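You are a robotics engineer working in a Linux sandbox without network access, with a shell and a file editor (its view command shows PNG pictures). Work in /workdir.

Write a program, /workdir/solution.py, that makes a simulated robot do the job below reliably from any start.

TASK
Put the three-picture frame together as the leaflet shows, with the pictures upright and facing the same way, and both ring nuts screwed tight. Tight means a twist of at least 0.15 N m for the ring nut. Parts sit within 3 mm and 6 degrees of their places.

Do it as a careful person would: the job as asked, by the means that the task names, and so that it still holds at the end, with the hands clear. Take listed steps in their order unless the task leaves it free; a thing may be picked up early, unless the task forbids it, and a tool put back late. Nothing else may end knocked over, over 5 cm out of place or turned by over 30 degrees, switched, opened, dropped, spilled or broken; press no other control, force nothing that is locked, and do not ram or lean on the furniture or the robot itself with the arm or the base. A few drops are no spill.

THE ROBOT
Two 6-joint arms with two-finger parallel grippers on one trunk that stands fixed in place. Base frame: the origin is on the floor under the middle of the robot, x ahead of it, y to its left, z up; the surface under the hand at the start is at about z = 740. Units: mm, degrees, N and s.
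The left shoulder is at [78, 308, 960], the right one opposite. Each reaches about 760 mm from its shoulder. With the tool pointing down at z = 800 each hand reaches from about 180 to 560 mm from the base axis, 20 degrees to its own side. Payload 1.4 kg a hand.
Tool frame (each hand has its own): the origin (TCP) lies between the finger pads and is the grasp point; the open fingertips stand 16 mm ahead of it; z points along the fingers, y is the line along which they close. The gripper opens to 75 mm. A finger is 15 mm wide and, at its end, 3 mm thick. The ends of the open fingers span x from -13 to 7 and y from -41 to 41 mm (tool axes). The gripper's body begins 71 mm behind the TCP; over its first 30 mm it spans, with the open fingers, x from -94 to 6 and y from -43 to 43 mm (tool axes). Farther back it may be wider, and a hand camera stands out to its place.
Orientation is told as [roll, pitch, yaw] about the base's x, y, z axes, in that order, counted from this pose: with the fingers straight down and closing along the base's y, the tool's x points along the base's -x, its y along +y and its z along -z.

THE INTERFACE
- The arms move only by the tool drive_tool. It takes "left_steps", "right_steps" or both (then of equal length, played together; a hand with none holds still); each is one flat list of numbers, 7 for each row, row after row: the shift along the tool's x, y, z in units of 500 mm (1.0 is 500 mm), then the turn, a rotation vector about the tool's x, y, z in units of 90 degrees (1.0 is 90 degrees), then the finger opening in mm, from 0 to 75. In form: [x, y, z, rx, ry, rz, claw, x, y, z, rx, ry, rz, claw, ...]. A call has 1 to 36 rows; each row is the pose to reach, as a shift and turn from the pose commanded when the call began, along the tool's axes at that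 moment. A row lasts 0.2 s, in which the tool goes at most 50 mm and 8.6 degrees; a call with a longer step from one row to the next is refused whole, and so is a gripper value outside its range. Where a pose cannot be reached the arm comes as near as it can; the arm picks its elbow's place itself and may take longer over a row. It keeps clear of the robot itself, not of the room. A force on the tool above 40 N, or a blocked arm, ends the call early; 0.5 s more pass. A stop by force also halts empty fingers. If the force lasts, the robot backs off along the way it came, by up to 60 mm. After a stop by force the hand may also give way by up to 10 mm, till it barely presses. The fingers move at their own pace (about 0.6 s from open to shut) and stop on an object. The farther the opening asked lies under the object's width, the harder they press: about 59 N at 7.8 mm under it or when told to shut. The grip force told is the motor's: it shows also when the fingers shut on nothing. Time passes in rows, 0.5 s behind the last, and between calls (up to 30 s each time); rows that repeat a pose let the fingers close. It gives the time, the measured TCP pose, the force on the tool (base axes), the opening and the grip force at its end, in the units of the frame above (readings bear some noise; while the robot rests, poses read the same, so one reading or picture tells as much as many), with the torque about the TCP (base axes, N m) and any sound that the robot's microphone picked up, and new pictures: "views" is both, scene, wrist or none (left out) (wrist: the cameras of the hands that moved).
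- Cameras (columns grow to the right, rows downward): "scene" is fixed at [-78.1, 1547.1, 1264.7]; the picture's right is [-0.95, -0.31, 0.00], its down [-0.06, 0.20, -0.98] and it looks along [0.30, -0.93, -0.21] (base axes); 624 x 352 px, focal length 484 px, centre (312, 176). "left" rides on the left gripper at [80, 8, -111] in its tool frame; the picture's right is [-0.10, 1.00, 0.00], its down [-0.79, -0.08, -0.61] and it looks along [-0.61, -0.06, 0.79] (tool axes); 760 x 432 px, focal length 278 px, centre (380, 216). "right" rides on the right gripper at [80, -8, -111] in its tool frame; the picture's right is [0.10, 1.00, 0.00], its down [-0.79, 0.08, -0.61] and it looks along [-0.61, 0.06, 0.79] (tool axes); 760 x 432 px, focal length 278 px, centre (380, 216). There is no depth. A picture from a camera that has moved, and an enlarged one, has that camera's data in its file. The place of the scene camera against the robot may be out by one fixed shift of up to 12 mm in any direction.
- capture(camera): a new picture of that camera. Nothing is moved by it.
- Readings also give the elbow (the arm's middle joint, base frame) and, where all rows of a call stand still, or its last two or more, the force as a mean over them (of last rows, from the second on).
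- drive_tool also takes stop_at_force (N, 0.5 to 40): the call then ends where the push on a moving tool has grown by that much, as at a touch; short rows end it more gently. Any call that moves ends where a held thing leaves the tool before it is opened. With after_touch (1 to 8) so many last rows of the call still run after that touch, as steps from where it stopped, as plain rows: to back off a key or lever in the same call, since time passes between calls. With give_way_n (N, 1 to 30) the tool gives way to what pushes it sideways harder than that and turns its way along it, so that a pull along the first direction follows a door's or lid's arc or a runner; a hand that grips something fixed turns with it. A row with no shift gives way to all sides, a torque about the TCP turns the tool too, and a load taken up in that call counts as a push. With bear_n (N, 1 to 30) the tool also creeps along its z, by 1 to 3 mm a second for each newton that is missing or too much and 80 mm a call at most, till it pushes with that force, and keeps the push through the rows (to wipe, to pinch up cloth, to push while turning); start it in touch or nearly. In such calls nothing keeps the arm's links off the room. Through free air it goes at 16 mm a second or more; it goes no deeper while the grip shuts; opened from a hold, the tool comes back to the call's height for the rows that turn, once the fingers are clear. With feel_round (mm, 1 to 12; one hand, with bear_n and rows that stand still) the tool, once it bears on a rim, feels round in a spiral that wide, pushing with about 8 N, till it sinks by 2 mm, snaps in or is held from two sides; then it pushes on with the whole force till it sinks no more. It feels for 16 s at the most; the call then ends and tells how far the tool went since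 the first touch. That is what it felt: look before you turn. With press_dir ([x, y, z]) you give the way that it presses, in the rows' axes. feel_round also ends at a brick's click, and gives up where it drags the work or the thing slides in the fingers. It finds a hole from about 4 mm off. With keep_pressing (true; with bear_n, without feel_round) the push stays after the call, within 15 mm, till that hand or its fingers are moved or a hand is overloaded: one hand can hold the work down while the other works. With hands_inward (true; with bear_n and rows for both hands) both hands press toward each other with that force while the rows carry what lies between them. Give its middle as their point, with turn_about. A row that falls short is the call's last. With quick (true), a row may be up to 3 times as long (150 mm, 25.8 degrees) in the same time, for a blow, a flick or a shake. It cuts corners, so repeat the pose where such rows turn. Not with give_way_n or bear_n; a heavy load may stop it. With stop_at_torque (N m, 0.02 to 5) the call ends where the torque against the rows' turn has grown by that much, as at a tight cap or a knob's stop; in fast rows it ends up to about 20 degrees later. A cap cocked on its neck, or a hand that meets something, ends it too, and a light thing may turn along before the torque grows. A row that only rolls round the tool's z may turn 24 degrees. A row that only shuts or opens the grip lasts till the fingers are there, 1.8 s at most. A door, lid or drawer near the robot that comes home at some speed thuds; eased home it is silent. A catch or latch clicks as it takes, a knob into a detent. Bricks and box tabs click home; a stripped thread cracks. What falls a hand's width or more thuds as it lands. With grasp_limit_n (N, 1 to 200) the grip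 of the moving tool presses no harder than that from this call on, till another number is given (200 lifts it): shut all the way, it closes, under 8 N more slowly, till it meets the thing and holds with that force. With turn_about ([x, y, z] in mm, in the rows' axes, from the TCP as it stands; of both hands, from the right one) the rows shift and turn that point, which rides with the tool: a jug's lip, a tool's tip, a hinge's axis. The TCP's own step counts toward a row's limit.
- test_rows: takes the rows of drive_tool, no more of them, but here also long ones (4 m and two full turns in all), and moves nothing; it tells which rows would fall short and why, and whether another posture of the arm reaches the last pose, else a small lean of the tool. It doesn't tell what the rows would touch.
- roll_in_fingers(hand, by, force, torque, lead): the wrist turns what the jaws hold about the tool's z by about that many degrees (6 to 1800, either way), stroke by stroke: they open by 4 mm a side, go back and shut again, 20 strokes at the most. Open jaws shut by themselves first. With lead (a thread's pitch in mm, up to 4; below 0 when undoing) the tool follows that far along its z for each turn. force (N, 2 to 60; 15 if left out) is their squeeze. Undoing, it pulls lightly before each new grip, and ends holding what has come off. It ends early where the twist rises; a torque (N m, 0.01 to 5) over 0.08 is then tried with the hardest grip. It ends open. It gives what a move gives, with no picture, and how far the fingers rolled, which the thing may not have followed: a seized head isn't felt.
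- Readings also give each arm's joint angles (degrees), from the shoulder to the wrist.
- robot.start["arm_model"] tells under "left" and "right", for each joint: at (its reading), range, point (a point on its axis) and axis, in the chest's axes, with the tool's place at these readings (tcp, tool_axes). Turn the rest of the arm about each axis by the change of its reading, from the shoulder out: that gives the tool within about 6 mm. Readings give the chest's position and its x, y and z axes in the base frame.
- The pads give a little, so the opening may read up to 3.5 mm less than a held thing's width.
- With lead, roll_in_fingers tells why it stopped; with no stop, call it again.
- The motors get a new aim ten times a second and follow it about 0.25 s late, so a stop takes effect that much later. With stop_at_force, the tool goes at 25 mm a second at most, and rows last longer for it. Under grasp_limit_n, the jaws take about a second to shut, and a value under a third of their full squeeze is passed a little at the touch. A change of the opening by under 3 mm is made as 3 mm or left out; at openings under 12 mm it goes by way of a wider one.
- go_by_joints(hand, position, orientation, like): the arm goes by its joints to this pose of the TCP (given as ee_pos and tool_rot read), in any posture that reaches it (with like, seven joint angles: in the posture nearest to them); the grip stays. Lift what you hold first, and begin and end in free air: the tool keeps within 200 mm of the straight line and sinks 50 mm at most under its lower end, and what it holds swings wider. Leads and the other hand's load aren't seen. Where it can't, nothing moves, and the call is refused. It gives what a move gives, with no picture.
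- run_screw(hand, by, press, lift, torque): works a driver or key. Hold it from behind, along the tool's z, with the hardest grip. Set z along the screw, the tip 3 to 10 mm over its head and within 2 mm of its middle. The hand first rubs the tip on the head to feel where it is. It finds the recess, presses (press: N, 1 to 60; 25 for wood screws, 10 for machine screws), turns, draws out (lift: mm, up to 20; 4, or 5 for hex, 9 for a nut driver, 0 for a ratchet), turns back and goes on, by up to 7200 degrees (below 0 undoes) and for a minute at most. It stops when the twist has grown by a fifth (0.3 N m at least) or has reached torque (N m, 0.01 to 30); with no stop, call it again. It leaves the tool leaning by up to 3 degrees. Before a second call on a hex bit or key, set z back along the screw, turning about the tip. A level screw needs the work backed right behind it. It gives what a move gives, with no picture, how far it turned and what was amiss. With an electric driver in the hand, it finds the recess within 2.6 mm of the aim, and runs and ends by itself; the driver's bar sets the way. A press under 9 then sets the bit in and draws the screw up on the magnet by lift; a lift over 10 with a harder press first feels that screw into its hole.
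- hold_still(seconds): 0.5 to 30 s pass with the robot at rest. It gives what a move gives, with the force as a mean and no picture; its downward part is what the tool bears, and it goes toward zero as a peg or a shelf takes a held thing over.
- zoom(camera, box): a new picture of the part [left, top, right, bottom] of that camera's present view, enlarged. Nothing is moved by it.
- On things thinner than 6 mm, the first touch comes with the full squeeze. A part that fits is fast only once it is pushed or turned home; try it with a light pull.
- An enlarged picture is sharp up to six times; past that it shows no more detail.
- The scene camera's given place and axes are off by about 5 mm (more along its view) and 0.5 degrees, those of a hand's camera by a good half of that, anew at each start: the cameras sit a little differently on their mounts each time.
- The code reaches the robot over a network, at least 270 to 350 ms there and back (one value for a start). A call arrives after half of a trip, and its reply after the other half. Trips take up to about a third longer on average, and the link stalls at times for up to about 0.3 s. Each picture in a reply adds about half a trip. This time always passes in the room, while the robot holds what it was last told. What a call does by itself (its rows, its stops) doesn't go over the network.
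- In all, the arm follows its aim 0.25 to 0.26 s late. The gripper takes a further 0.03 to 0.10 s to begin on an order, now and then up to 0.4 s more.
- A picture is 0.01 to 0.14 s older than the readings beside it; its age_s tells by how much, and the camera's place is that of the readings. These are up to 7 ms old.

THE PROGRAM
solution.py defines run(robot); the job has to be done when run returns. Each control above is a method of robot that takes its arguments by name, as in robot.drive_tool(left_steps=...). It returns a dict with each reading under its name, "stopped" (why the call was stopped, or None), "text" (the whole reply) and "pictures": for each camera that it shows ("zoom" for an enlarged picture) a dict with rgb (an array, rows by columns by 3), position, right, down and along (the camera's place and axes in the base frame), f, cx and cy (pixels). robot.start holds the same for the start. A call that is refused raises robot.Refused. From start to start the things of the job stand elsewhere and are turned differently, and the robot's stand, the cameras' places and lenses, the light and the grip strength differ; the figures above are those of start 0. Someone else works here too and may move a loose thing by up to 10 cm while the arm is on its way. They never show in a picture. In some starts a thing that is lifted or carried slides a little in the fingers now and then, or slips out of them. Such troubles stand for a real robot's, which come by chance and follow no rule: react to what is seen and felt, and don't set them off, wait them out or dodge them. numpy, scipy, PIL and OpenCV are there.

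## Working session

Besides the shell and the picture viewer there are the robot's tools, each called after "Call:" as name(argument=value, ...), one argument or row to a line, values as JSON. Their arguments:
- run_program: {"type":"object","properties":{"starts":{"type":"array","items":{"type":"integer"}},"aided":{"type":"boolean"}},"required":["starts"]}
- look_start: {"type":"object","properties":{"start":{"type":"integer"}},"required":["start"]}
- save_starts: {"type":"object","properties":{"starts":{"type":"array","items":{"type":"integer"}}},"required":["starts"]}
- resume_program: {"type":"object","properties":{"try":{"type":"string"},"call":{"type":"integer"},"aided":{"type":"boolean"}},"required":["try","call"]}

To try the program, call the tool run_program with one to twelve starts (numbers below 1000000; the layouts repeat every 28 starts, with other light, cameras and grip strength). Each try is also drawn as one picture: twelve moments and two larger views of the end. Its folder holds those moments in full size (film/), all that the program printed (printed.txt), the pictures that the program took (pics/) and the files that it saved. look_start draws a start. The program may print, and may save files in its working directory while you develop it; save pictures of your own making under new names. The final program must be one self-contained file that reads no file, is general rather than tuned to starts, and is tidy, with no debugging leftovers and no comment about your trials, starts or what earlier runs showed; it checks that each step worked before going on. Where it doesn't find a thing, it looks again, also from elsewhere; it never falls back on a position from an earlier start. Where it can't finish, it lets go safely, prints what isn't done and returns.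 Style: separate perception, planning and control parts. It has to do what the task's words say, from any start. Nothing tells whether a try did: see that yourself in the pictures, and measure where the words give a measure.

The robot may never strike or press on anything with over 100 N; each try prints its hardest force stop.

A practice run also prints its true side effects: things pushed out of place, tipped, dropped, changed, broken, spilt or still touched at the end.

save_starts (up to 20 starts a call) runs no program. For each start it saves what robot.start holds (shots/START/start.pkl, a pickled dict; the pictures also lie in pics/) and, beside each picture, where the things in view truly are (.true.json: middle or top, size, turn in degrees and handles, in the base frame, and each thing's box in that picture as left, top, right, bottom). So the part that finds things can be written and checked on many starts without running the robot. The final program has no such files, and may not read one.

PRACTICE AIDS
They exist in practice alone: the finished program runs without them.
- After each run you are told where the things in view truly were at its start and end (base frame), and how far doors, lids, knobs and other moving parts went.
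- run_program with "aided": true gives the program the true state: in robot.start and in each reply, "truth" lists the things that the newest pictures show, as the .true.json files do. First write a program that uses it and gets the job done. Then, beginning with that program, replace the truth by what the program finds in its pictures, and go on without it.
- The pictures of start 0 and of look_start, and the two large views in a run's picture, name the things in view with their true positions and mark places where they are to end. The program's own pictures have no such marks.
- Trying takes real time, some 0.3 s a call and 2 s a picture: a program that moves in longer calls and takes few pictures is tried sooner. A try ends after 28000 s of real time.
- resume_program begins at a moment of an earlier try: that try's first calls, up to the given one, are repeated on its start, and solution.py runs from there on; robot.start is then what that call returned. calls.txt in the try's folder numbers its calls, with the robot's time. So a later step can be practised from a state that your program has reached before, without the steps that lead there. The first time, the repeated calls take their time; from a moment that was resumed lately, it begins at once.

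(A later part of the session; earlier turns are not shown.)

```bash
cd /workdir && cat src/p30_parts.py; cat src/p70_ctrl.py
```

```text
# ======================================================================================================================
# The things of the job. Seen from the robot, x runs through the finished frame, y along it and z up.
# ======================================================================================================================

TABLE = 740.0
FLOOR_GIVE = 4.5
RAIL_TOP = 777.0
SOCKET_DEPTH = 10.0
POST_HEIGHT = 86.0
SOCKETS = (-121.6, -40.55, 40.55, 121.6)
ROD = 141.1
ROD_TOP = 96.0
HEAD_SEAT, HEAD_TOP = 70.8, 86.8
THREAD_START = 91.2
THREAD_PITCH = 0.8
RING, RING_WIDTH, RING_THICKNESS = np.array([0, 0, 25.2]), 24.0, 4.0
BARREL, BARREL_WIDTH = np.array([0, 0, 6.0]), 16.0


def ring_of(points, z):
    return np.c_[points, np.full(len(points), z)]


def rectangle(x, y):
    return np.array([(x, -y), (x, y), (-x, y), (-x, -y)], float)


def circle(radius, count=24):
    angles = np.arange(count) * 2 * np.pi / count
    return radius * np.c_[np.cos(angles), np.sin(angles)]


def finger_shape(opening):
    """The tips of both fingers, in the tool frame."""
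    shape = Shape()
    for s in (-1, 1):
        y = s * opening / 2
        shape.mark((6.3, y, 15.1), (-5.2, y, 15.1), -EZ, -s * EY, DARK)
        shape.mark((-5.2, y, 15.1), (-24.9, y, -8.9), EX, -s * EY, DARK)
        shape.mark((6.3, y + s * 3.12, 13.1), (6.3, y + s * 8.06, -14.9), EX, s * EY, DARK)
        shape.mark((6.3, y, 15.1), (6.3, y + s * 3, 15.1), EX, EZ, DARK)
    return shape


def foot_shape():
    """The foot rail in its holder, from the middle of its top face."""
    shape = Shape()
    shape.solid((-17, -150, -20), (17, 150, 0))
    for s in (-1, 1):
        shape.ridge((s * 17, -150, 0), (s * 17, 150, 0), EZ, s * EX, DARK)
        shape.ridge((-17, s * 149.8, 0), (17, s * 149.8, 0), EZ, s * EY, DARK, ANY)
        shape.mark((s * 17, -140, -2), (s * 17, 140, -2), s * EX, EZ, GOLD)
        shape.mark((s * 17.6, -148, -10), (s * 17.6, 148, -10), s * EX, -EZ, DARK)
        shape.cylinder((0, s * ROD, 3), (0, s * ROD, 81), 2.17, BRASS)
        shape.cylinder((0, s * ROD, 84), (0, s * ROD, 93), 2.4, BRASS)
        shape.solid((-1.8, s * ROD - 1.8, 0), (1.8, s * ROD + 1.8, ROD_TOP))
    for y in SOCKETS:
        shape.patch(ring_of(rectangle(10.35, 9.3) + (0, y), 0), EZ, DARK)
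    return shape


def post_shape():
    """A post from the middle of its lower end; the grooves face along y."""
    shape, x, y, slot, floor = Shape(), 10, 8.95, 3.35, 4.85
    half = np.array([(x, y), (slot, y), (slot, floor), (-slot, floor), (-slot, y), (-x, y)])
    shape.loft([ring_of(np.r_[half, -half], z) for z in (0, POST_HEIGHT)], TEAL, ANY)
    shape.solid((slot, -y, 0), (x, y, POST_HEIGHT))
    shape.solid((-x, -y, 0), (-slot, y, POST_HEIGHT))
    shape.solid((-x, -floor, 0), (x, floor, POST_HEIGHT))
    return shape


def card_shape():
    """A picture from the middle of its lower edge; it faces along -x."""
    shape = Shape()
    shape.loft([ring_of(rectangle(2.5, 35), z) for z in (0, 70)], ANY, ANY)
    shape.solid((-2.5, -35, 0), (2.5, 35, 70))
    return shape


def head_shape():
    """The head rail from the middle of its underside."""
    shape = Shape()
    shape.loft([ring_of(rectangle(17, 150), z) for z in (0, 16)], DARK, ANY)
    shape.solid((-17, -150, 0), (17, 150, 16))
    for s in (-1, 1):
        shape.patch(ring_of(circle(3.4, 10) + (0, s * ROD), 16), EZ, DARK)
        shape.mark((s * 17, -140, 12.2), (s * 17, 140, 12.2), s * EX, EZ, GOLD)
    return shape


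def nut_shape():
    """A ring nut from the middle of its seating face; one looks through its ring along x."""
    shape = Shape()
    barrel = ((7.2, 0), (7.95, 0.75), (7.95, 13.2), (7.2, 13.95))
    shape.loft([ring_of(circle(radius), z) for radius, z in barrel], BRASS)
    for x, y in ((5.4, 5.4), (7.1, 2.8), (2.8, 7.1)):
        shape.solid((-x, -y, 0), (x, y, 13.95))
    ring = np.c_[np.zeros(12), circle(10, 12)] + RING
    for a, b in zip(ring, np.roll(ring, -1, 0)):
        if (a + b)[2] / 2 > 16.5:
            shape.cylinder(a, b, 2.03, BRASS)
    return shape


def tray_shape():
    """A tray from the middle of its underside."""
    shape = Shape(1.5, 0.5)
    shape.loft([ring_of(rectangle(161, 101), 0), ring_of(rectangle(165, 105), 11)], PALE)
    return shape


def leaflet_shape():
    """The leaflet, which stands like a tent, from the middle of the table under it."""
    shape = Shape(2.0, 0.7)
    corners = np.array([(-96, 210, 0), (-96, -210, 0), (37, -210, 265), (37, 210, 265)], float)
    face = unit(np.array([-265.0, 0, 133]))
    for a, b in ((0, 1), (1, 2), (3, 0)):
        shape.mark(corners[a], corners[b], face, np.cross(corners[b] - corners[a], face), PALE)
    return shape


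class Kind:
    """What things of one sort share: outline, boxes that hide (screen) and boxes to keep clear of (bounds)."""

    def __init__(self, name, shape, bounds):
        self.name, self.shape, self.bounds = name, shape, np.array(bounds, float)
        self.screen = shape.boxes if shape and len(shape.boxes) else self.bounds
        low, high = self.bounds[:, 0].min(0), self.bounds[:, 1].max(0)
        self.middle, self.half, self.size = (low + high) / 2, (high - low) / 2, (high - low).max()

    @cached_property
    def balls(self):
        """Points along the edges of the bounds, and balls (x, y, z, radius) that fill them."""
        balls = []
        for low, high in self.bounds:
            radius = (high - low).min() / 2
            steps = [np.linspace(a + radius, b - radius, int(np.ceil((b - a - 2 * radius) / 9)) + 1)
                     for a, b in zip(low, high)]
            balls.append(ring_of(list(itertools.product(*steps)), radius))
            balls += [ring_of(np.linspace(a, b, int(np.abs(a - b).sum() / 14) + 2), 0)
                      for a, b in itertools.combinations(corners_of((low, high)), 2) if np.count_nonzero(a - b) == 1]
        return np.unique(np.concatenate(balls), axis=0)


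FOOT = Kind("foot rail", foot_shape(), [((-17, -150, -20), (17, 150, 0))]
            + [((-2.2, y - 2.2, 0), (2.2, y + 2.2, ROD_TOP)) for y in (-ROD, ROD)])
HOLDER = Kind("holder", None, [((-40, -167, -37), (40, 167, -11))])
POST = Kind("post", post_shape(), [((-10, -9, 0), (10, 9, POST_HEIGHT))])
CARD = Kind("picture", card_shape(), [((-2.5, -35, 0), (2.5, 35, 70))])
HEAD = Kind("head rail", head_shape(), [((-17, -150, 0), (17, 150, 16))])
NUT = Kind("ring nut", nut_shape(), [((-8, -8, 0), (8, 8, 14)), ((-2, -12, 14), (2, 12, 37))])
COLLAR = Kind("collar", None, [((-17, -16, -3), (17, 16, 13))])
STAND = Kind("picture stand", None, [((-10.5, -43, -3), (10.5, 43, 15))])
TRAY = Kind("tray", tray_shape(), [((-165, -105, 0), (165, 105, 5 - FLOOR_GIVE))]
            + [((x - 3, -105, 0), (x + 3, 105, 12 - FLOOR_GIVE)) for x in (-162, 162)]
            + [((-165, y - 3, 0), (165, y + 3, 12 - FLOOR_GIVE)) for y in (-102, 102)])
PEG = Kind("peg", None, [((-3.3, -3.3, 0), (3.3, 3.3, 10))])
LEAFLET = Kind("leaflet", leaflet_shape(), [((-96 + 16 * k, -210, 0), (96, 210, 33 * (k + 1))) for k in range(8)])

SUPPORTS = {FOOT: HOLDER, POST: COLLAR, CARD: STAND}
LEFT_FIXTURES = [(kind, shift(x, y, 5)) for kind, x in ((COLLAR, -100), (COLLAR, -30), (PEG, 70)) for y in (-40, 50)]
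RIGHT_FIXTURES = [(STAND, shift(x, -36, 5)) for x in (-100, 0, 100)]
LYING_TILT = 105
LYING = shift(z=11.15) @ turn(1, LYING_TILT)
LYING_POSTS = shift(-43, 0, 9.5) @ turn(1, 90) @ turn(2, np.array([0, 90]))


# ======================================================================================================================
# Control: the link to the robot, and arms that make up for their own friction
# ======================================================================================================================

class Link:
    """Makes the calls, and hands every reading on to the map."""

    def __init__(self, robot, world):
        self.robot, self.world = robot, world
        self.read(robot.start)

    def call(self, control, **arguments):
        try:
            reply = getattr(self.robot, control)(**arguments)
        except self.robot.Refused as refusal:
            raise Trouble(f"{control} was refused: {refusal}") from refusal
        self.read(reply)
        return reply

    def read(self, reply):
        for side, hand in self.world.hands.items():
            if side + "_ee_pos" not in reply:
                continue
            q = np.delete(np.array(reply[side + "_joint angles"], float), 2)
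            axes = Rotation.from_euler("xyz", reply[side + "_tool_rot"], degrees=True).as_matrix()
            tool = pose(reply[side + "_ee_pos"], axes)
            J = joint_jacobian(side, q)
            q += np.linalg.solve(J.T @ J + 0.5 * np.eye(6), J.T @ offset(tool_at(side, q), tool @ FINGERS_DOWN))
            if hand.reading is not None:
                hand.play = np.clip(hand.play - (q - hand.reading) / 0.15, -1, 1)
                self.world.moved(hand, np.abs(q - hand.reading).max())
            hand.reading, hand.opening = q, float(reply[side + "_grip_width"])


class Arm:
    """Moves one hand. A joint stops short of its command by a lag that depends on the way it last went;
    the commands lead by that lag, which is learned as the arm moves."""
    FRICTION = np.array([0.38, 0.8, 0.68, 0.42, 0.42, 0.4])
    CREEP_GAIN = np.array([0.3, 0.3, 0.3, 1, 1, 0.7])

    def __init__(self, link, hand):
        self.link, self.hand, self.side = link, hand, hand.side
        self.commanded, self.jaws = None, WIDEST
        self.centre, self.band = np.zeros(6), self.FRICTION.copy()
        self.synchronise()

    def synchronise(self):
        """Gives the arm an absolute command, so that the rows that follow start from a known pose."""
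        q = np.clip(self.hand.reading + self.centre, *JOINT_RANGES)
        self.commanded, tool = tool_at(self.side, self.hand.reading), tool_at(self.side, q)
        angles = Rotation.from_matrix((tool @ inv(FINGERS_DOWN))[:3, :3]).as_euler("xyz", degrees=True)
        with suppress(Trouble):
            self.link.call("go_by_joints", hand=self.side, position=tool[:3, 3].tolist(), orientation=angles.tolist(),
                           like=np.insert(q, 2, 0).tolist())
            self.commanded = tool

    def send(self, poses, jaws=None, **options):
        """Commands these poses, a row each. Any stop is trouble, unless it only tells that something shifted in the
        jaws as they moved."""
        standing, self.jaws = jaws is not None, self.jaws if jaws is None else float(jaws)
        poses = stepped(stack([self.commanded, poses]), 45, 8)
        while len(poses):
            steps = offset(self.commanded, poses[:36]) / (500, 500, 500, 90, 90, 90)
            rows = np.c_[steps, np.full(len(steps), self.jaws)]
            rows = rows[np.maximum.accumulate(np.linalg.norm(rows[:, 3:6], axis=1)) < 1.9]
            reply = self.link.call("drive_tool", **{self.side + "_steps": rows.ravel().tolist()}, **options)
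            self.commanded, poses = poses[len(rows) - 1], poses[len(rows):]
            astray = np.linalg.norm(self.commanded[:3, 3] - tool_at(self.side, self.hand.reading)[:3, 3]) > 35
            if reply["stopped"] or astray:
                self.synchronise()
                if not standing:
                    raise Trouble(f"the {self.side} arm was stopped: {reply['stopped'] or 'it fell short'}")
                return self.link.call("drive_tool", **{self.side + "_steps": [0, 0, 0, 0, 0, 0, self.jaws] * 3})
        return reply

    def follow(self, path, learn=0.4, **options):
        """Takes the joints along a path. Where nothing is in the way, the share `learn` of the miss corrects the lag,
        and so does the creeping of joints that were to stay still."""
        hand, path = self.hand, np.asarray(path, float)
        if not np.isfinite(path).all():
            raise Trouble(f"the {self.side} arm cannot reach")
        anchor = start = hand.joints
        way, run, aims = np.zeros(6), np.zeros(6), []
        for q in path:
            going = np.abs(q - anchor) > np.where(way == np.sign(q - anchor), 0.0, 0.03)
            turned = going & (np.sign(q - anchor) != way)
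            run = np.where(turned, 0, run) + going * np.abs(q - anchor)
            way, anchor = np.where(going, np.sign(q - anchor), way), np.where(going, q, anchor)
            aims.append(anchor + way * self.band * np.interp(run, (0, 0.1, 0.8, 2), (0.2, 0.62, 0.8, 1)))
        reply = self.send(tool_at(self.side, np.array(aims) + self.centre), **options)
        hand.play = np.where(run > 1.0, -way, hand.play)
        short = learn * np.clip(anchor - hand.joints, -1, 1) * (run > 0.5)
        crept = np.clip(hand.joints - start, -1, 1) * (run == 0) * (learn > 0)
        crept += 0.3 * self.band * np.clip(crept / 0.2, -1, 1) ** 3
        self.centre = np.clip(self.centre + 0.8 * short - self.CREEP_GAIN * crept, -1.8, 1.8)
        self.band = np.clip(self.band + 0.2 * short * way, 0.6 * self.FRICTION, 1.5 * self.FRICTION)
        return reply

    def glide(self, *goals, pace=6.0, about=(0, 0, 0), **options):
        """Goes through the tool poses on straight lines for the tool's point `about`, by `pace` mm a row.
        A wrist joint that would only stick and slip is held still, and the big joints make up for it."""
        hand, point = self.hand, pose(about)
        poses = stepped(stack([hand.pose, *goals]) @ point, pace, min(0.6 * pace, 5.0)) @ inv(point)
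        path = np.clip(hand.joints_for(poses, loosely=True), *JOINT_RANGES)
        if np.abs(offset(poses, hand.tool_at(path))).max() > 8:
            raise Trouble(f"the {self.side} arm cannot reach")
        still = (np.abs(path - hand.joints).max(0) < 0.55) & (np.arange(6) > 2)
        J = (adjoint(inv(point)) @ joint_jacobian(self.side, hand.joints))[:3]
        withheld = (path - hand.joints) * still
        path = path - withheld + np.pad(withheld @ np.linalg.solve(J[:, :3], J).T, ((0, 0), (0, 3)))
        return self.follow(path, **options)

    def trim(self, step):
        """Turns some joints by small angles. Each swings out first, so that it always comes in from the same side."""
        out = -np.array([1.2, 1.8, 1.8, 2, 2, 2.5]) * (step != 0)
        self.follow(self.hand.joints + step + np.outer((0.7, 1, 1, 0.75, 0.5, 0.3, 0.15, 0.05, 0), out), learn=0.45)

    def dip(self, degrees):
        """Lowers the tool by the shoulder alone: the other joints stay stuck, so the way is known exactly."""
        self.follow(self.hand.joints + np.outer((0.6, 1), degrees * np.eye(6)[1]), learn=0)

    def set_jaws(self, opening, rows=3, **options):
        return self.send(stack([self.commanded] * rows), opening, **options)


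class Eye:
    """Takes pictures with one hand's camera and corrects the map by them."""

    def __init__(self, link, hand):
        self.link, self.world, self.hand = link, link.world, hand
        first = Shot(link.robot.start["pictures"][hand.side])
        self.focal, self.size = first.f, first.size

    def shoot(self, points=None, margin=12.0):
        """The whole picture, or the closest enlargement that shows these points with a margin in mm."""
        if points is not None:
            seen = apply(inv(self.hand.camera), np.reshape(points, (-1, 3)))
            pixels = self.focal * seen[:, :2] / np.maximum(seen[:, 2:], 1) + self.size / 2
            rim = self.focal * margin / max(seen[:, 2].min(), 50)
            half = self.size / 2 * max(1 / 6, ((np.ptp(pixels, axis=0) + 2 * rim) / self.size).max())
            if half[0] < 0.42 * self.size[0]:
                middle = np.clip((pixels.min(0) + pixels.max(0)) / 2, half, self.size - half)
                reply = self.link.call("zoom", camera=self.hand.side, box=np.r_[middle - half, middle + half].tolist())
                return Shot(reply["pictures"]["zoom"])
        return Shot(self.link.call("capture", camera=self.hand.side)["pictures"][self.hand.side])

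    def trial(self, shot, body, shape=None):
        """Fits a thing where it is expected. The fit agrees if enough of the outline lies there, and the thing
        counts as found if enough of it shows as well."""
        seen, _, doubt = self.world.expect(body, self.hand)
        shape = shape or body.kind.shape
        fit = fit_shape(shape, seen, shot, self.world.blockers(self.hand, body), doubt + shape.error)
        step = offset(seen, fit.seen)
        surprise = step @ np.linalg.solve(doubt + shape.error, step)
        fit.agrees = fit.support > max(0.55, 0.95 - 0.05 * fit.pieces) and surprise < 60
        fit.found = fit.agrees and fit.pieces >= 8
        return fit

    def fit(self, shot, body, shape=None):
        """Fits a thing, and corrects the map if the fit agrees."""
        fit = self.trial(shot, body, shape)
        if fit.agrees:
            self.world.saw(body, self.hand, fit, (shape or body.kind.shape).error)
        return fit
```

```bash
cd /workdir && cat src/p90_job.py src/p99_run.py
```

```text
# ======================================================================================================================
# The job
# ======================================================================================================================

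PICTURE_PLACES = {"flower": 81.1, "elephant": 0.0, "fish": -81.1}
HOLDER_PLAY = spread(0.35, 0.5, 0.05, 0.03, 0.2, 0.1)
SEATED = {POST: spread(0.25, 0.25, 0.1, 0.1, 0.1, 1.0), HEAD: spread(0.6, 0.6, 0.15, 0.04, 0.3, 0.2)}
WIGGLES = ((0, 0), (-2, 0), (2, 0), (0, 3), (0, -3), (-2, 3), (-2, -3), (2, 3), (2, -3))
# The joints' friction makes up as much as 0.15 N m of the twist that is read.
TIGHT_READING, FIRM_READING = 0.35, 0.45
# The hand that puts a part in, the part's kind, its place on the foot rail, the things that are seen with it, and the
# points that frame the pictures of it.
Goal = namedtuple("Goal", "hand kind place others frames")


class Assembly(Surveyor):
    """The steps of the leaflet."""

    def __init__(self, robot):
        super().__init__(robot)
        self.foot, self.holder, self.goal = None, None, None

    def steps(self):
        """What is to be done, in order. The first nut waits just over the head rail, so that it does not lever the
        rail's other end up."""
        return [("finding the parts", self.take_stock),
                *[(f"post {k + 1}", partial(self.set_post, SOCKETS[socket])) for k, socket in enumerate((1, 0, 2, 3))],
                *[(f"picture {k + 1}", self.set_card) for k in range(3)],
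                ("the head rail", self.set_head),
                ("putting on the right ring nut", partial(self.set_nut, -ROD)),
                ("running down the right ring nut", partial(self.screw, -ROD, False)),
                ("putting on the left ring nut", partial(self.set_nut, ROD)),
                ("tightening the left ring nut", partial(self.screw, ROD, True)),
                ("tightening the right ring nut", partial(self.screw, -ROD, True))]

    def attempt(self, step):
        """Does a step, and starts it again after trouble; tells whether it was done."""
        self.goal = None
        for count in range(10):
            try:
                if not (count and self.recover(keep=count % 2)):
                    step()
                return True
            except Exception as trouble:    # whatever went wrong, the hands must not be left in the work
                print(f"Trouble: {trouble}.")
                note('TROUBLE c%d' % CALLS[0], trouble, '' if isinstance(trouble, Trouble) else 'CRASH ' + traceback.format_exc()[-500:])
        return False

    def recover(self, keep):
        """Brings the hands clear and the map up to date. With `keep`, what is still in the fingers stays there.
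        Tells whether the part has turned out to be in its place."""
        thing = self.held()
        if thing and self.goal and self.arrived(thing):
            self.world.remove(thing)
            thing = None
        for hand in sorted(self.hands, key=lambda hand: len(self.planner.load(hand))):
            arm = self.arms[hand]
            if not thing or thing.carrier is not hand:
                arm.set_jaws(np.clip(hand.opening + 15, 40, WIDEST) if arm.jaws < 20 else arm.jaws)
            arm.centre /= 2
            self.world.jolted(hand)
            self.draw_clear(hand)
        if thing:
            self.park(self.other(thing.carrier))
        if thing and (keep or self.caught(thing)):
            self.check_hold(thing)
            return False
        if thing:
            self.put_away(thing)
        for hand in self.hands:
            self.park(hand)
            self.world.distrust(hand)
        if self.goal and self.goal.kind in self.missing() and self.settled():
            return True
        if self.foot:
            self.survey()
        if self.foot and tilt_of(self.foot.place) > 3:
            self.stand_up()
        return False

    def arrived(self, thing):
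        """Whether a held part is in its place. A nut near its rod counts as that unless it is seen elsewhere, since
        once the thread has it, lifting it would take the frame along."""
        if thing.kind is NUT and self.off_goal(thing)[0] < 25:
            self.bumped(thing.carrier)
            try:
                self.check_hold(thing, *self.goal.others, frames=self.goal.frames)
            except Trouble:
                return True
        note('arrived?', *self.off_goal(thing))
        return self.off_goal(thing)[0] < 4

    def stand_up(self):
        """Takes a frame that has tipped by its head rail, and seats it in its holder again."""
        head = self.at(HEAD, 0)
        upright = self.holder.pose @ head.place
        move = self.planner.next_move(head, head_grips(), [upright], (), self.shunned)
        self.approach(move.hand, head, move.grip)
        arm, tool = self.arms[move.hand], inv(head.pose) @ move.hand.pose
        arm.set_jaws(0, 2, grasp_limit_n=FULL_SQUEEZE)
        arm.glide(*(shift(z=np.array([1.0, -3])) @ upright @ tool), pace=3, learn=0)
        note('stood up', offset(upright @ tool, move.hand.pose), LOG[-1]['F'], truth_of('head rail', upright[:3, 3]))
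        arm.set_jaws(move.grip.opening)
        arm.glide(move.hand.pose @ shift(z=-40), pace=10, learn=0)
        self.bumped(move.hand)

    def put_away(self, thing):
        """Puts a held thing down on a free spot, or else where it was taken."""
        rest = LYING if thing.kind is NUT and tilt_of(self.home) > 45 else np.eye(4)
        spots, grip = self.spots(thing, rest) if thing.kind in (POST, NUT) else [], self.move.grip
        try:
            self.check_hold(thing)
            self.put_down(thing, self.planner.easiest(thing, grip, [self.home, *spots], 0), grip.opening)
        except Trouble:
            if not thing.carrier:
                raise
            self.put_back(thing, grip.opening)

    def leave(self):
        """Lets go of everything and takes the hands out of the way."""
        for _ in range(2):
            try:
                thing = self.held()
                for hand in self.hands:
                    if self.arms[hand].jaws < 20 and not (thing and thing.carrier is hand):
                        self.arms[hand].set_jaws(60)
                    self.draw_clear(hand)
                if thing and self.caught(thing):
                    self.let_go(thing, self.move.grip.opening)
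                elif thing:
                    self.put_away(thing)
                for hand in self.hands:
                    self.park(hand)
                return
            except Exception as trouble:
                print(f"Trouble: {trouble}.")

    def part(self, kind):
        """The loose things of a kind; only the one in the fingers if there is one."""
        things = self.loose(kind)
        if not things:
            raise Trouble(f"no {kind.name} is to be seen")
        return [thing for thing in things if thing.carrier] or things

    def at(self, kind, y):
        """The part of a kind that sits in the frame at this y; None if there is none."""
        built_in = [thing for thing in self.every(kind) if thing.carrier is self.foot]
        return next((thing for thing in built_in if abs(thing.place[1, 3] - y) < 15), None)

    def take_stock(self):
        for hand in self.hands:
            self.park(hand)
            self.calibrate(hand)
        self.survey()
        if not self.every(FOOT):
            raise Trouble("the foot rail is not to be seen")
        foot = self.every(FOOT)[0]
        for hand in self.hands:
            for slant in (0.7, 0.1):
                side = SENSE[hand.side]
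                near_half = foot.pose[:3, 3] - (0, 60 * side, 0)
                self.go(hand, self.planner.viewpoint(hand, near_half, 260, (0.5, slant * side, -1)))
                self.eyes[hand].fit(self.eyes[hand].shoot(), foot)
            self.park(hand)
        self.foot, self.holder = foot, self.every(HOLDER)[0]
        self.world.hand_over(self.holder, None)
        self.world.put(foot, np.eye(4), HOLDER_PLAY, self.holder)
        report(self)

    def spots(self, thing, rest=np.eye(4)):
        """Free places, near the holder and in the trays, where a thing may be put down to take it anew."""
        places = [self.foot.pose @ shift(x, y, TABLE - RAIL_TOP)
                  for x, y in ((-105, -70), (-105, 0), (-105, 70), (110, 0))]
        places += [tray.pose @ shift(x, 5, 5) for tray in self.every(TRAY) if tray.pose[1, 3] > 0 for x in (20, 110)]
        along, step = (range(-140, 141, 35), 180) if thing.kind is HEAD else ((0,), 45)
        free = self.planner.clearance(stack(places), lattice(0, along, 36, 32), [thing]) > 0
        spots = [place @ turn(2, yaw) @ rest for place in stack(places)[free] for yaw in range(0, 360, step)]
        return [spot for spot in spots if self.planner.clearance(spot[None], thing.kind.balls, [thing])[0] > 1]

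    def bumped(self, hand):
        """After a touch on the frame, which has some play in its holder."""
        self.world.jolted(hand)
        self.world.put(self.foot, np.eye(4), HOLDER_PLAY, self.holder)

    def watch(self, thing, place, frames, others, sights=()):
        """Sets up two views of the place on the frame where a held thing is to go in: the holding hand's and one
        across it, or else the free hand's along two sights. Returns a function that looks from them."""
        hand, watcher = thing.carrier, self.other(thing.carrier)
        frames = [apply(self.foot.pose, corners_of(box)) for box in frames]
        self.goal = Goal(hand, thing.kind, place, others, frames)
        point, lookouts = np.mean(frames, (0, 1)), [] if sights else [Lookout(hand, None)]
        across, before = unit(np.cross(point - hand.camera[:3, 3], EZ)), None
        for wanted in sights or [np.array([across, -across]) - 0.4 * EZ]:
            for room in (18, 45):
                with suppress(Trouble):
                    joints = self.planner.viewpoint(watcher, frames, 270 if sights else 230, wanted, room, before)
                    self.go(watcher, joints)
                    lookouts.append(Lookout(watcher, joints))
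                    note('  view', unit(point - hand.camera[:3, 3]), point - watcher.camera[:3, 3], 'q', hand.joints)
                    break
            shot, before = self.eyes[watcher].shoot(), point - watcher.camera[:3, 3]
            for body in others:
                self.eyes[watcher].fit(shot, body)
        shot = self.eyes[hand].shoot()
        for body in others:
            self.eyes[hand].fit(shot, body)
        return partial(self.check_hold, thing, *others, lookouts=lookouts, frames=frames)

    def off_goal(self, thing):
        """How many mm and degrees a part is from the place that it is being put in."""
        miss = offset(self.foot.pose @ self.goal.place, thing.pose)
        return np.linalg.norm(miss[:3]), np.abs(miss[3:]).max()

    def settled(self, *sights):
        """Looks for the part at the place that it was to go in, from one side after another; it is left on the map if
        it is there. A sight of None is the view from where the hand is."""
        hand, kind, place, others, _ = self.goal
        doubt = spread(0.2, 0.2, 1, 2, 2, 10) if kind is NUT else spread(0.8, 0.8, 2.5, 0.7, 0.7, 3)
        spins, tolerance = ((0, 90, 45, -45), (3, 180)) if kind is NUT else ((0,), (3, 4))
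        thing, found = self.world.add(kind, place, doubt, self.foot), False
        try:
            for wanted, spin in itertools.product((*sights, (1, 0.5, -0.7), (1, -0.5, -0.7), (1, 0, -0.3)), spins):
                if wanted and not spin:
                    self.park(self.other(hand))
                    middle = apply(self.foot.pose @ place, kind.middle)
                    self.go(hand, self.planner.viewpoint(hand, middle, 240, wanted, 35))
                    self.eyes[hand].fit(self.eyes[hand].shoot(), self.foot)
                self.world.put(thing, place @ turn(2, spin), doubt, self.foot)
                found = self.look(hand, thing, *others) and all(np.less(self.off_goal(thing), tolerance))
                note('SETTLED', kind.name, found, offset(place, thing.place), truth_of(NAMES[kind.name], apply(thing.pose, kind.middle)))
                if found:
                    break
        finally:
            if not found:
                self.world.remove(thing)
            elif kind in SEATED:
                self.world.put(thing, place, SEATED[kind], self.foot)
        return found

    def release(self, thing, opening):
        """Lets go of a part, and checks that it has settled in its place."""
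        self.let_go(thing, opening)
        self.world.remove(thing)
        if not self.settled(None):
            raise Trouble(f"the {thing.kind.name} has not settled in its place")

    def set_post(self, y):
        """Tips a post so that a corner dips into the socket, slides that into the socket's corner, and rights it."""
        foot, outer = self.foot, abs(y) > 100
        grips = post_grips(outer)
        hovering = stack([np.eye(4), shift(z=20) @ turn(1, -6), shift(z=20) @ turn(1, 6)])
        seats = [foot.pose @ shift(0, y, -SOCKET_DEPTH) @ hovering @ turn(2, yaw) for yaw in (0, 180)]
        loose = self.part(POST)
        costs = [self.planner.next_move(post, grips, seats, (), self.shunned).cost for post in loose]
        distances = np.linalg.norm([post.pose[:3, 3] - seats[0][0, :3, 3] for post in loose], axis=1)
        post = loose[np.argmin(np.minimum(costs, 2) + distances / 1000)]
        if tilt_of(post.pose) > 45:
            rest = LYING_POSTS[round(abs(post.pose[2, 1]))]
            move = self.fetch(post, lying_post_grips(), self.spots(post), self.spots(post, rest))
            self.put_down(post, move.place, move.grip.opening)
        move = self.fetch(post, grips, seats, self.spots(post))
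        hand, facing = move.hand, turn(2, 0 if (inv(foot.pose) @ move.place)[0, 0] > 0 else 180)
        seat = shift(0, y, -SOCKET_DEPTH) @ facing
        side = -np.sign(y) if outer else SENSE[hand.side]
        corner = np.array([10, 9 * side, 0])

        def tipped(dx, dy, height, tilt=6):
            about_corner = pose(corner) @ turn(1, tilt) @ turn(0, -side * tilt) @ pose(-corner)
            return shift(dx, y + side * dy, height) @ about_corner @ facing

        def press(*stroke):
            self.lower(post, foot, [tipped(*step) for step in stroke], apply(facing, corner))
            note('    corner', stroke[-1], corner_at(), offset(foot.pose @ seat, post.pose)[3:], np.array(LOG[-1]['F']))

        def corner_at():
            return (apply(inv(foot.pose) @ post.pose @ facing, corner) - corner - (0, y, 0)) * (1, side, 1)

        self.carry(post, foot.pose @ shift(z=28) @ tipped(-3, -3, 0))
        look = self.watch(post, seat, [((-12, y - 25, -10), (12, y + 25, 75))], [foot])
        for _ in range(5):
            self.peck(post, foot, tipped(-3, -3, 0), apply(facing, [corner]), look, (1.3, 1.3), 4)
            push = np.full(2, 2.0)
            for _ in range(3):
< truncated 44 characters > - 2.5))
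                if corner_at()[2] < -3.5 or corner_at()[:2].max() > 3.5 or corner_at()[:2].min() > -0.3:
                    break
                push += 3 * (corner_at()[:2] < -0.3)
            if corner_at()[:2].max() < 3.5:
                press((*push, -8, 3))
                press((*push / 2, -12, 0), (0, 0, -13, 0))
            self.bumped(hand)
            look()
            note('  seen', offset(foot.pose @ seat, post.pose))
            if offset(foot.pose @ seat, post.pose)[2] < 3.5:
                break
            self.arms[hand].glide(shift(z=22) @ hand.pose, pace=8, learn=0)
        else:
            raise Trouble("the post does not go into its socket")
        self.release(post, 29 if outer and move.grip.width < 19 else move.grip.opening)

    def sway(self, post):
        """Posts stand loosely in their sockets; one that is touched may lean."""
        upright = next(shift(0, y, -SOCKET_DEPTH) for y in SOCKETS if self.at(POST, y) is post)
        facing = turn(2, 0 if post.place[0, 0] > 0 else 180)
        self.world.put(post, upright @ facing, spread(0.25, 0.25, 0.1, 2.5, 2.5, 1.0), self.foot)

    def set_card(self):
        """Leads the nearest picture into the grooves where the leaflet has it, and lets it slide home."""
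        card = min(self.part(CARD), key=lambda card: card.pose[0, 3])
        wanting = [name for name, y in PICTURE_PLACES.items() if not self.at(CARD, y)]
        y = PICTURE_PLACES[min(wanting, key=lambda name: abs(wrap(card.hue - ART_HUES[name])))]
        foot, top, posts = self.foot, POST_HEIGHT - SOCKET_DEPTH, [self.at(POST, s) for s in SOCKETS if abs(s - y) < 45]
        move = self.fetch(card, card_grips(), [foot.pose @ shift(0, y, np.array([top - 22, top + 12]))])
        corners = np.array([(0, -35, 0), (0, 35, 0)], float)

        def sunk():
            """How deep the higher corner is between the posts; nought if an edge is not in line with its groove."""
            self.bumped(move.hand)
            for post in posts:
                self.sway(post)
            look()
            gaps = []
            for post in posts:
                edge = apply(inv(post.pose) @ card.pose, [(0, 35 * np.sign(post.place[1, 3] - y), z) for z in (0, 70)])
                gaps.append(edge[0] + (edge[1] - edge[0]) * (POST_HEIGHT - edge[0, 2]) / (edge[1, 2] - edge[0, 2]))
                gaps[-1][2] = edge[0, 2] - POST_HEIGHT
            note('  grooves', *gaps, *[offset(foot.pose, p.pose @ turn(2, 0 if p.place[0, 0] > 0 else 180))[3:5] for p in posts])
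            return -np.max(gaps, 0)[2] * np.all(np.abs(gaps)[:, :2] < (5, 8.2))

        self.carry(card, foot.pose @ shift(0, y, top + 24))
        look = self.watch(card, shift(y=y), [((-10, y - 50, top - 30), (10, y + 50, top + 70))], [foot, *posts])
        for tries in range(8):
            look()
            a, b = (apply(inv(foot.pose) @ post.pose, (0, 0, POST_HEIGHT)) for post in posts)
            mouth = shift(*(a + b)[:2] / 2, top) @ turn(2, np.degrees(np.arctan2(a[0] - b[0], b[1] - a[1])))
            note('  mouth', a, b)
            rate = self.peck(card, foot, mouth, corners, look, (0.5, 0.4), 4.5, tries)
            depth = sunk()
            if 0.3 < depth < 3:
                self.arms[move.hand].dip(4 * rate)
                depth = sunk()
            if depth >= 3:
                self.lower(card, foot, [shift(0, y, top - 19)])
                if sunk() > 8:
                    break
            self.lower(card, foot, [shift(0, y, top + 20)], pace=8)
            self.world.loosen(card, spread(0, 0, 0, 0, 0, 2))
        else:
            raise Trouble("the picture does not go into the grooves")
        note('card in', offset(foot.pose @ shift(0, y, 0), card.pose))
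        for post in posts:
            self.sway(post)
        self.release(card, move.grip.opening)

    def set_head(self):
        foot, head = self.foot, self.part(HEAD)[0]
        goals = [foot.pose @ shift(z=np.array([70, 120])) @ turn(2, yaw) for yaw in (0, 180)]
        move = self.fetch(head, head_grips(), goals, self.spots(head))
        hand, facing = move.hand, turn(2, 0 if (inv(foot.pose) @ move.place)[0, 0] > 0 else 180)
        side, holes = -SENSE[hand.side], np.array([(0, -ROD, 0), (0, ROD, 0)])

        def height():
            self.bumped(hand)
            look()
            note('  ends', *(apply(inv(foot.pose) @ head.pose @ facing, holes) - holes))
            return apply(inv(foot.pose) @ head.pose, holes)[:, 2].max()

        def press(top, level, stroke, wiggles):
            """Pushes the rail down from `top` toward `level`, a little aside where it sticks; returns its height."""
            for dx, dy in wiggles:
                if top > level:
                    self.lower(head, foot, [shift(dx, dy, z) @ facing for z in stroke])
                    top = height()
            return top

        self.carry(head, foot.pose @ shift(z=ROD_TOP + 25) @ facing)
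        self.look(hand, head)
        ends = [((-17, y - 25, 0), (17, y + 25, 125)) for y in (-125, 125)]
        sights = [(1, 0.7 * side, -0.5), (-0.35, side, -0.6)]
        look = self.watch(head, shift(z=HEAD_SEAT) @ facing, ends, [foot], sights)
        self.world.loosen(head, spread(0, 12, 0, 0, 0, 0))
        look()
        for tries in range(8):
            self.peck(head, foot, shift(z=ROD_TOP) @ facing, holes, look, (0.9, 0.7), 9, tries)
            top = height()
            if top < ROD_TOP - 1.7:
                top = press(top, 89, (92, 82), WIGGLES[:2])
            if top <= 89:
                break
            self.lower(head, foot, [shift(z=ROD_TOP + 20) @ facing], pace=8)
        else:
            raise Trouble("the head rail does not go onto the rods")
        if press(top, HEAD_SEAT + 1.7, (82, 65), WIGGLES) > HEAD_SEAT + 1.7:
            raise Trouble("the head rail does not go down onto the posts")
        self.release(head, move.grip.opening)

    def lay_down(self, nut):
        """Takes a nut that leans on something by its barrel, and lets it fall over on a free spot. Tells whether
        there was need and a way to do that."""
        tilt, roll = tilt_of(nut.pose), inv(stance(nut)) @ nut.pose
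        if abs(tilt - LYING_TILT) < 15 and abs(wrap(yaw_of(roll), 180)) < 45:
            return False
        rest = shift(z=-apply(turn(1, tilt) @ roll, NUT.balls[:, :3])[:, 2].min()) @ turn(1, tilt)
        self.move = move = self.planner.next_move(nut, leaning_nut_grips(tilt), self.spots(nut, rest), (), self.shunned)
        note('move leaning', tilt, yaw_of(roll), '%.2f' % move.cost, move.hand.side, move.place[:3, 3])
        if move.cost > 2:
            return False
        self.take(move.hand, nut, move.grip)
        self.put_down(nut, move.place @ roll, move.grip.opening + 20)
        return True

    def fetch_nut(self, goals):
        """Gets the nearest loose nut into a hand, after bringing it into the open if it is hard to grip where it is."""
        nut = min(self.part(NUT), key=lambda nut: nut.pose[0, 3])
        for bearable in (2.2, 2.4, 2.8, None):
            nut = nut if nut.carrier else self.inspect(nut)
            tilt = tilt_of(nut.pose)
            grips = lying_nut_grips() if tilt > 45 else standing_nut_grips()
            spots = self.spots(nut, LYING if tilt > 45 else np.eye(4))
            if nut.carrier or tilt < 45 or not bearable:
                break
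            if self.lay_down(nut):
                continue
            if self.planner.next_move(nut, grips, goals, spots, self.shunned).cost < bearable:
                break
            self.drag(nut, grips)
        return nut, self.fetch(nut, grips, goals, spots)

    def set_nut(self, y):
        """Slips a nut over the tip of a rod, as far as the thread, where it stays by itself."""
        if self.at(NUT, y):
            return
        foot, top = self.foot, shift(0, y, ROD_TOP)
        goals = [foot.pose @ top @ shift(z=np.array([-5, 12])) @ turn(2, yaw) for yaw in range(0, 360, 20)]
        nut, move = self.fetch_nut(goals)
        hand, mouth = move.hand, top @ turn(2, yaw_of(inv(foot.pose) @ move.place))

        def sunk():
            self.bumped(hand)
            look()
            note('  nut at', offset(foot.pose @ mouth, nut.pose))
            miss = (inv(foot.pose @ top) @ nut.pose)[:3, 3]
            return np.hypot(*miss[:2]), -miss[2]

        self.carry(nut, foot.pose @ shift(z=25) @ mouth)
        self.arms[hand].set_jaws(0, 2, grasp_limit_n=FULL_SQUEEZE)
        perch = shift(z=THREAD_START - ROD_TOP) @ mouth
        look = self.watch(nut, perch, [((-12, y - 18, 55), (12, y + 18, 140))], [foot, *self.every(HEAD)])
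        for tries in range(8):
            rate = self.peck(nut, foot, mouth, np.zeros((1, 3)), look, (0.6, 0.6), 5, tries)
            aside, depth = sunk()
            # If the thread has caught the nut after all, a short lift shows it; a long one would take the frame along.
            for push, enough in ((3.5, 3.8), (6, 3.8), (9, 3.0), (-6, 3.0), (12, 3.0)):
                if 0.4 < depth < enough and aside < 1 + 0.6 * depth:
                    self.arms[hand].dip(push * rate)
                    aside, depth = sunk()
            if aside < 3.5 and depth > 3.0:
                break
            self.lower(nut, foot, [shift(z=16) @ mouth])
        else:
            raise Trouble("the ring nut does not go onto the rod")
        self.release(nut, move.grip.opening)

    def best_swing(self, nut):
        """The hand, the grip and the yaws, clockwise, of the longest easy stroke about a nut's axis."""
        axis, yaws, options = pose(nut.pose[:3, 3]), np.arange(270.0, -271, -5), []
        for hand, lean in itertools.product(self.hands, (10, 15, 20, 25, 30, 35)):
            tools = shift(z=np.array([3.0, -8]))[:, None] @ axis @ turn(2, yaws) @ turning_grip(0, lean).tool
            easy = yaws[strain(hand.joints_for(tools)).max(0) < 0.4]
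            for run in np.split(easy, np.flatnonzero(np.diff(easy) < -5) + 1):
                stroke = run[max(0, len(run) - 37) // 2:][:37]
                options.append((5 * len(stroke) - 2.5 * lean, hand, turning_grip(0, lean), stroke))
        return max(options, key=lambda option: option[0])[1:]

    def screw(self, y, tighten):
        """Runs a nut down stroke by stroke, till it is just over the head rail or, with `tighten`, till it is tight."""
        foot, nut = self.foot, self.at(NUT, y)
        hand, grip, yaws = self.best_swing(nut)
        arm, eye = self.arms[hand], self.eyes[hand]
        note('swing', hand.side, yaws[0], yaws[-1], 180 - tilt_of(grip.tool))

        def tools(yaws):
            return foot.pose @ shift(0, y, nut.place[2, 3]) @ turn(2, yaws) @ grip.tool

        def swing(start, end, learn=0.0):
            way = np.linspace(start, end, int(abs(end - start) / 5) + 1)
            return arm.follow(hand.joints_for(tools(way)), learn)[hand.side + "_moment"][2]

        def look(turned=0.0):
            shot = eye.shoot(apply(foot.pose, lattice((-12, 12), (y - 20, y + 20), (70, 130))))
            for body in (foot, *self.every(HEAD)):
                eye.fit(shot, body)
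            place = shift(0, y, nut.place[2, 3] + turned * THREAD_PITCH / 360) @ turn(2, yaw_of(nut.place) + turned)
            supports = {}
            for slip, give in itertools.product((0, 45, -45, 90), (0.4, 2.0)):
                if max(supports.values(), default=0) < 0.7:
                    self.world.put(nut, place @ turn(2, slip), spread(0.25, 0.25, give, 0.7, 0.7, 18), foot)
                    fit = eye.trial(shot, nut)
                    supports[slip, give] = fit.support * fit.found
            slip, give = max(supports, key=supports.get)
            self.world.put(nut, place @ turn(2, slip), spread(0.25, 0.25, give, 0.7, 0.7, 18), foot)
            if not eye.fit(shot, nut).found:
                raise Trouble("the ring nut is not seen on its rod")
            note('  nut z %.2f' % nut.place[2, 3], 'slip %.0f' % yaw_of(inv(place) @ nut.place), len(supports), truth_of('ring nut', nut.pose[:3, 3]), truth_of('head rail', nut.pose[:3, 3]))

        def stroke(yaw, free):
            """Turns the nut by its `free` degrees and, to tighten it, on by small steps till it is firm or the grip
            gives. Returns the yaw reached and the highest twist read."""
            end, twists = yaws[-1] if tighten else max(yaw - free, yaws[-1]), [0.0]
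            arm.set_jaws(0, grasp_limit_n=FULL_SQUEEZE if tighten and yaw - free > end else TURNING_SQUEEZE)
            while yaw > end and hand.opening > 12 and twists[-1] < FIRM_READING:
                aim = max(yaw - max(free, 10), end)
                try:
                    twists.append(swing(yaw - 5, aim))
                    note('    twist', aim, twists[-1], hand.opening)
                except Trouble:
                    reached = np.abs(hand.joints_for(tools(yaws), loosely=True) - hand.joints).max(1).argmin()
                    aim = min(yaws[reached], yaw - 5)
                yaw, free = aim, free - (yaw - aim)
                if max(twists) >= max(TIGHT_READING, twists[-1] + 0.08):
                    break
            arm.set_jaws(grip.opening)
            self.bumped(hand)
            return yaw, max(twists)

        self.park(self.other(hand))
        arm.set_jaws(grip.opening, 1)
        middle, yaw = yaws[len(yaws) // 2], yaws[0]
        self.go(hand, hand.joints_for(tools(middle) @ shift(z=-45)))
        for back in (15, 0):
            look()
            arm.glide(tools(middle) @ shift(z=-back), learn=0.7)
        swing(middle, yaw, 0.4)
        look()
        for _ in range(45):
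            start, free = yaws[0], 5 * np.floor((nut.place[2, 3] - HEAD_TOP - 0.8) / THREAD_PITCH * 72)
            if free < 35 and not tighten:
                break
            if tighten and free < start - yaws[-1]:
                # The fingers would slip off the ring's edges, so they go past them to the barrel.
                start = yaws[np.argmax(np.abs(wrap(yaw_of(nut.place) + 75 - yaws[:-4], 180)) < 40)]
            swing(yaw, start, 0.4)
            for _ in range(2):
                if offset(tools(start), hand.pose)[2] < -3:     # too high to get a good hold of the barrel
                    note('  too high', offset(tools(start), hand.pose))
                    swing(start, start, 0.7)
            yaw, twist = stroke(start, free)
            look(yaw - start)
            if nut.place[2, 3] < HEAD_TOP + 1.5 and twist >= TIGHT_READING:
                break
        else:
            raise Trouble("the ring nut does not run down its rod")
        swing(yaw, middle)
        arm.glide(tools(middle) @ shift(z=-45), pace=10, learn=0)
def run(robot):
    job = Assembly(robot)
    steps = job.steps()
    while steps and job.attempt(steps[0][1]):
        step_done(job, steps[0][0])
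        steps.pop(0)
    job.leave()
    print("Not done: " + "; ".join(name for name, _ in steps) + "." if steps else "The frame is put together.")
```

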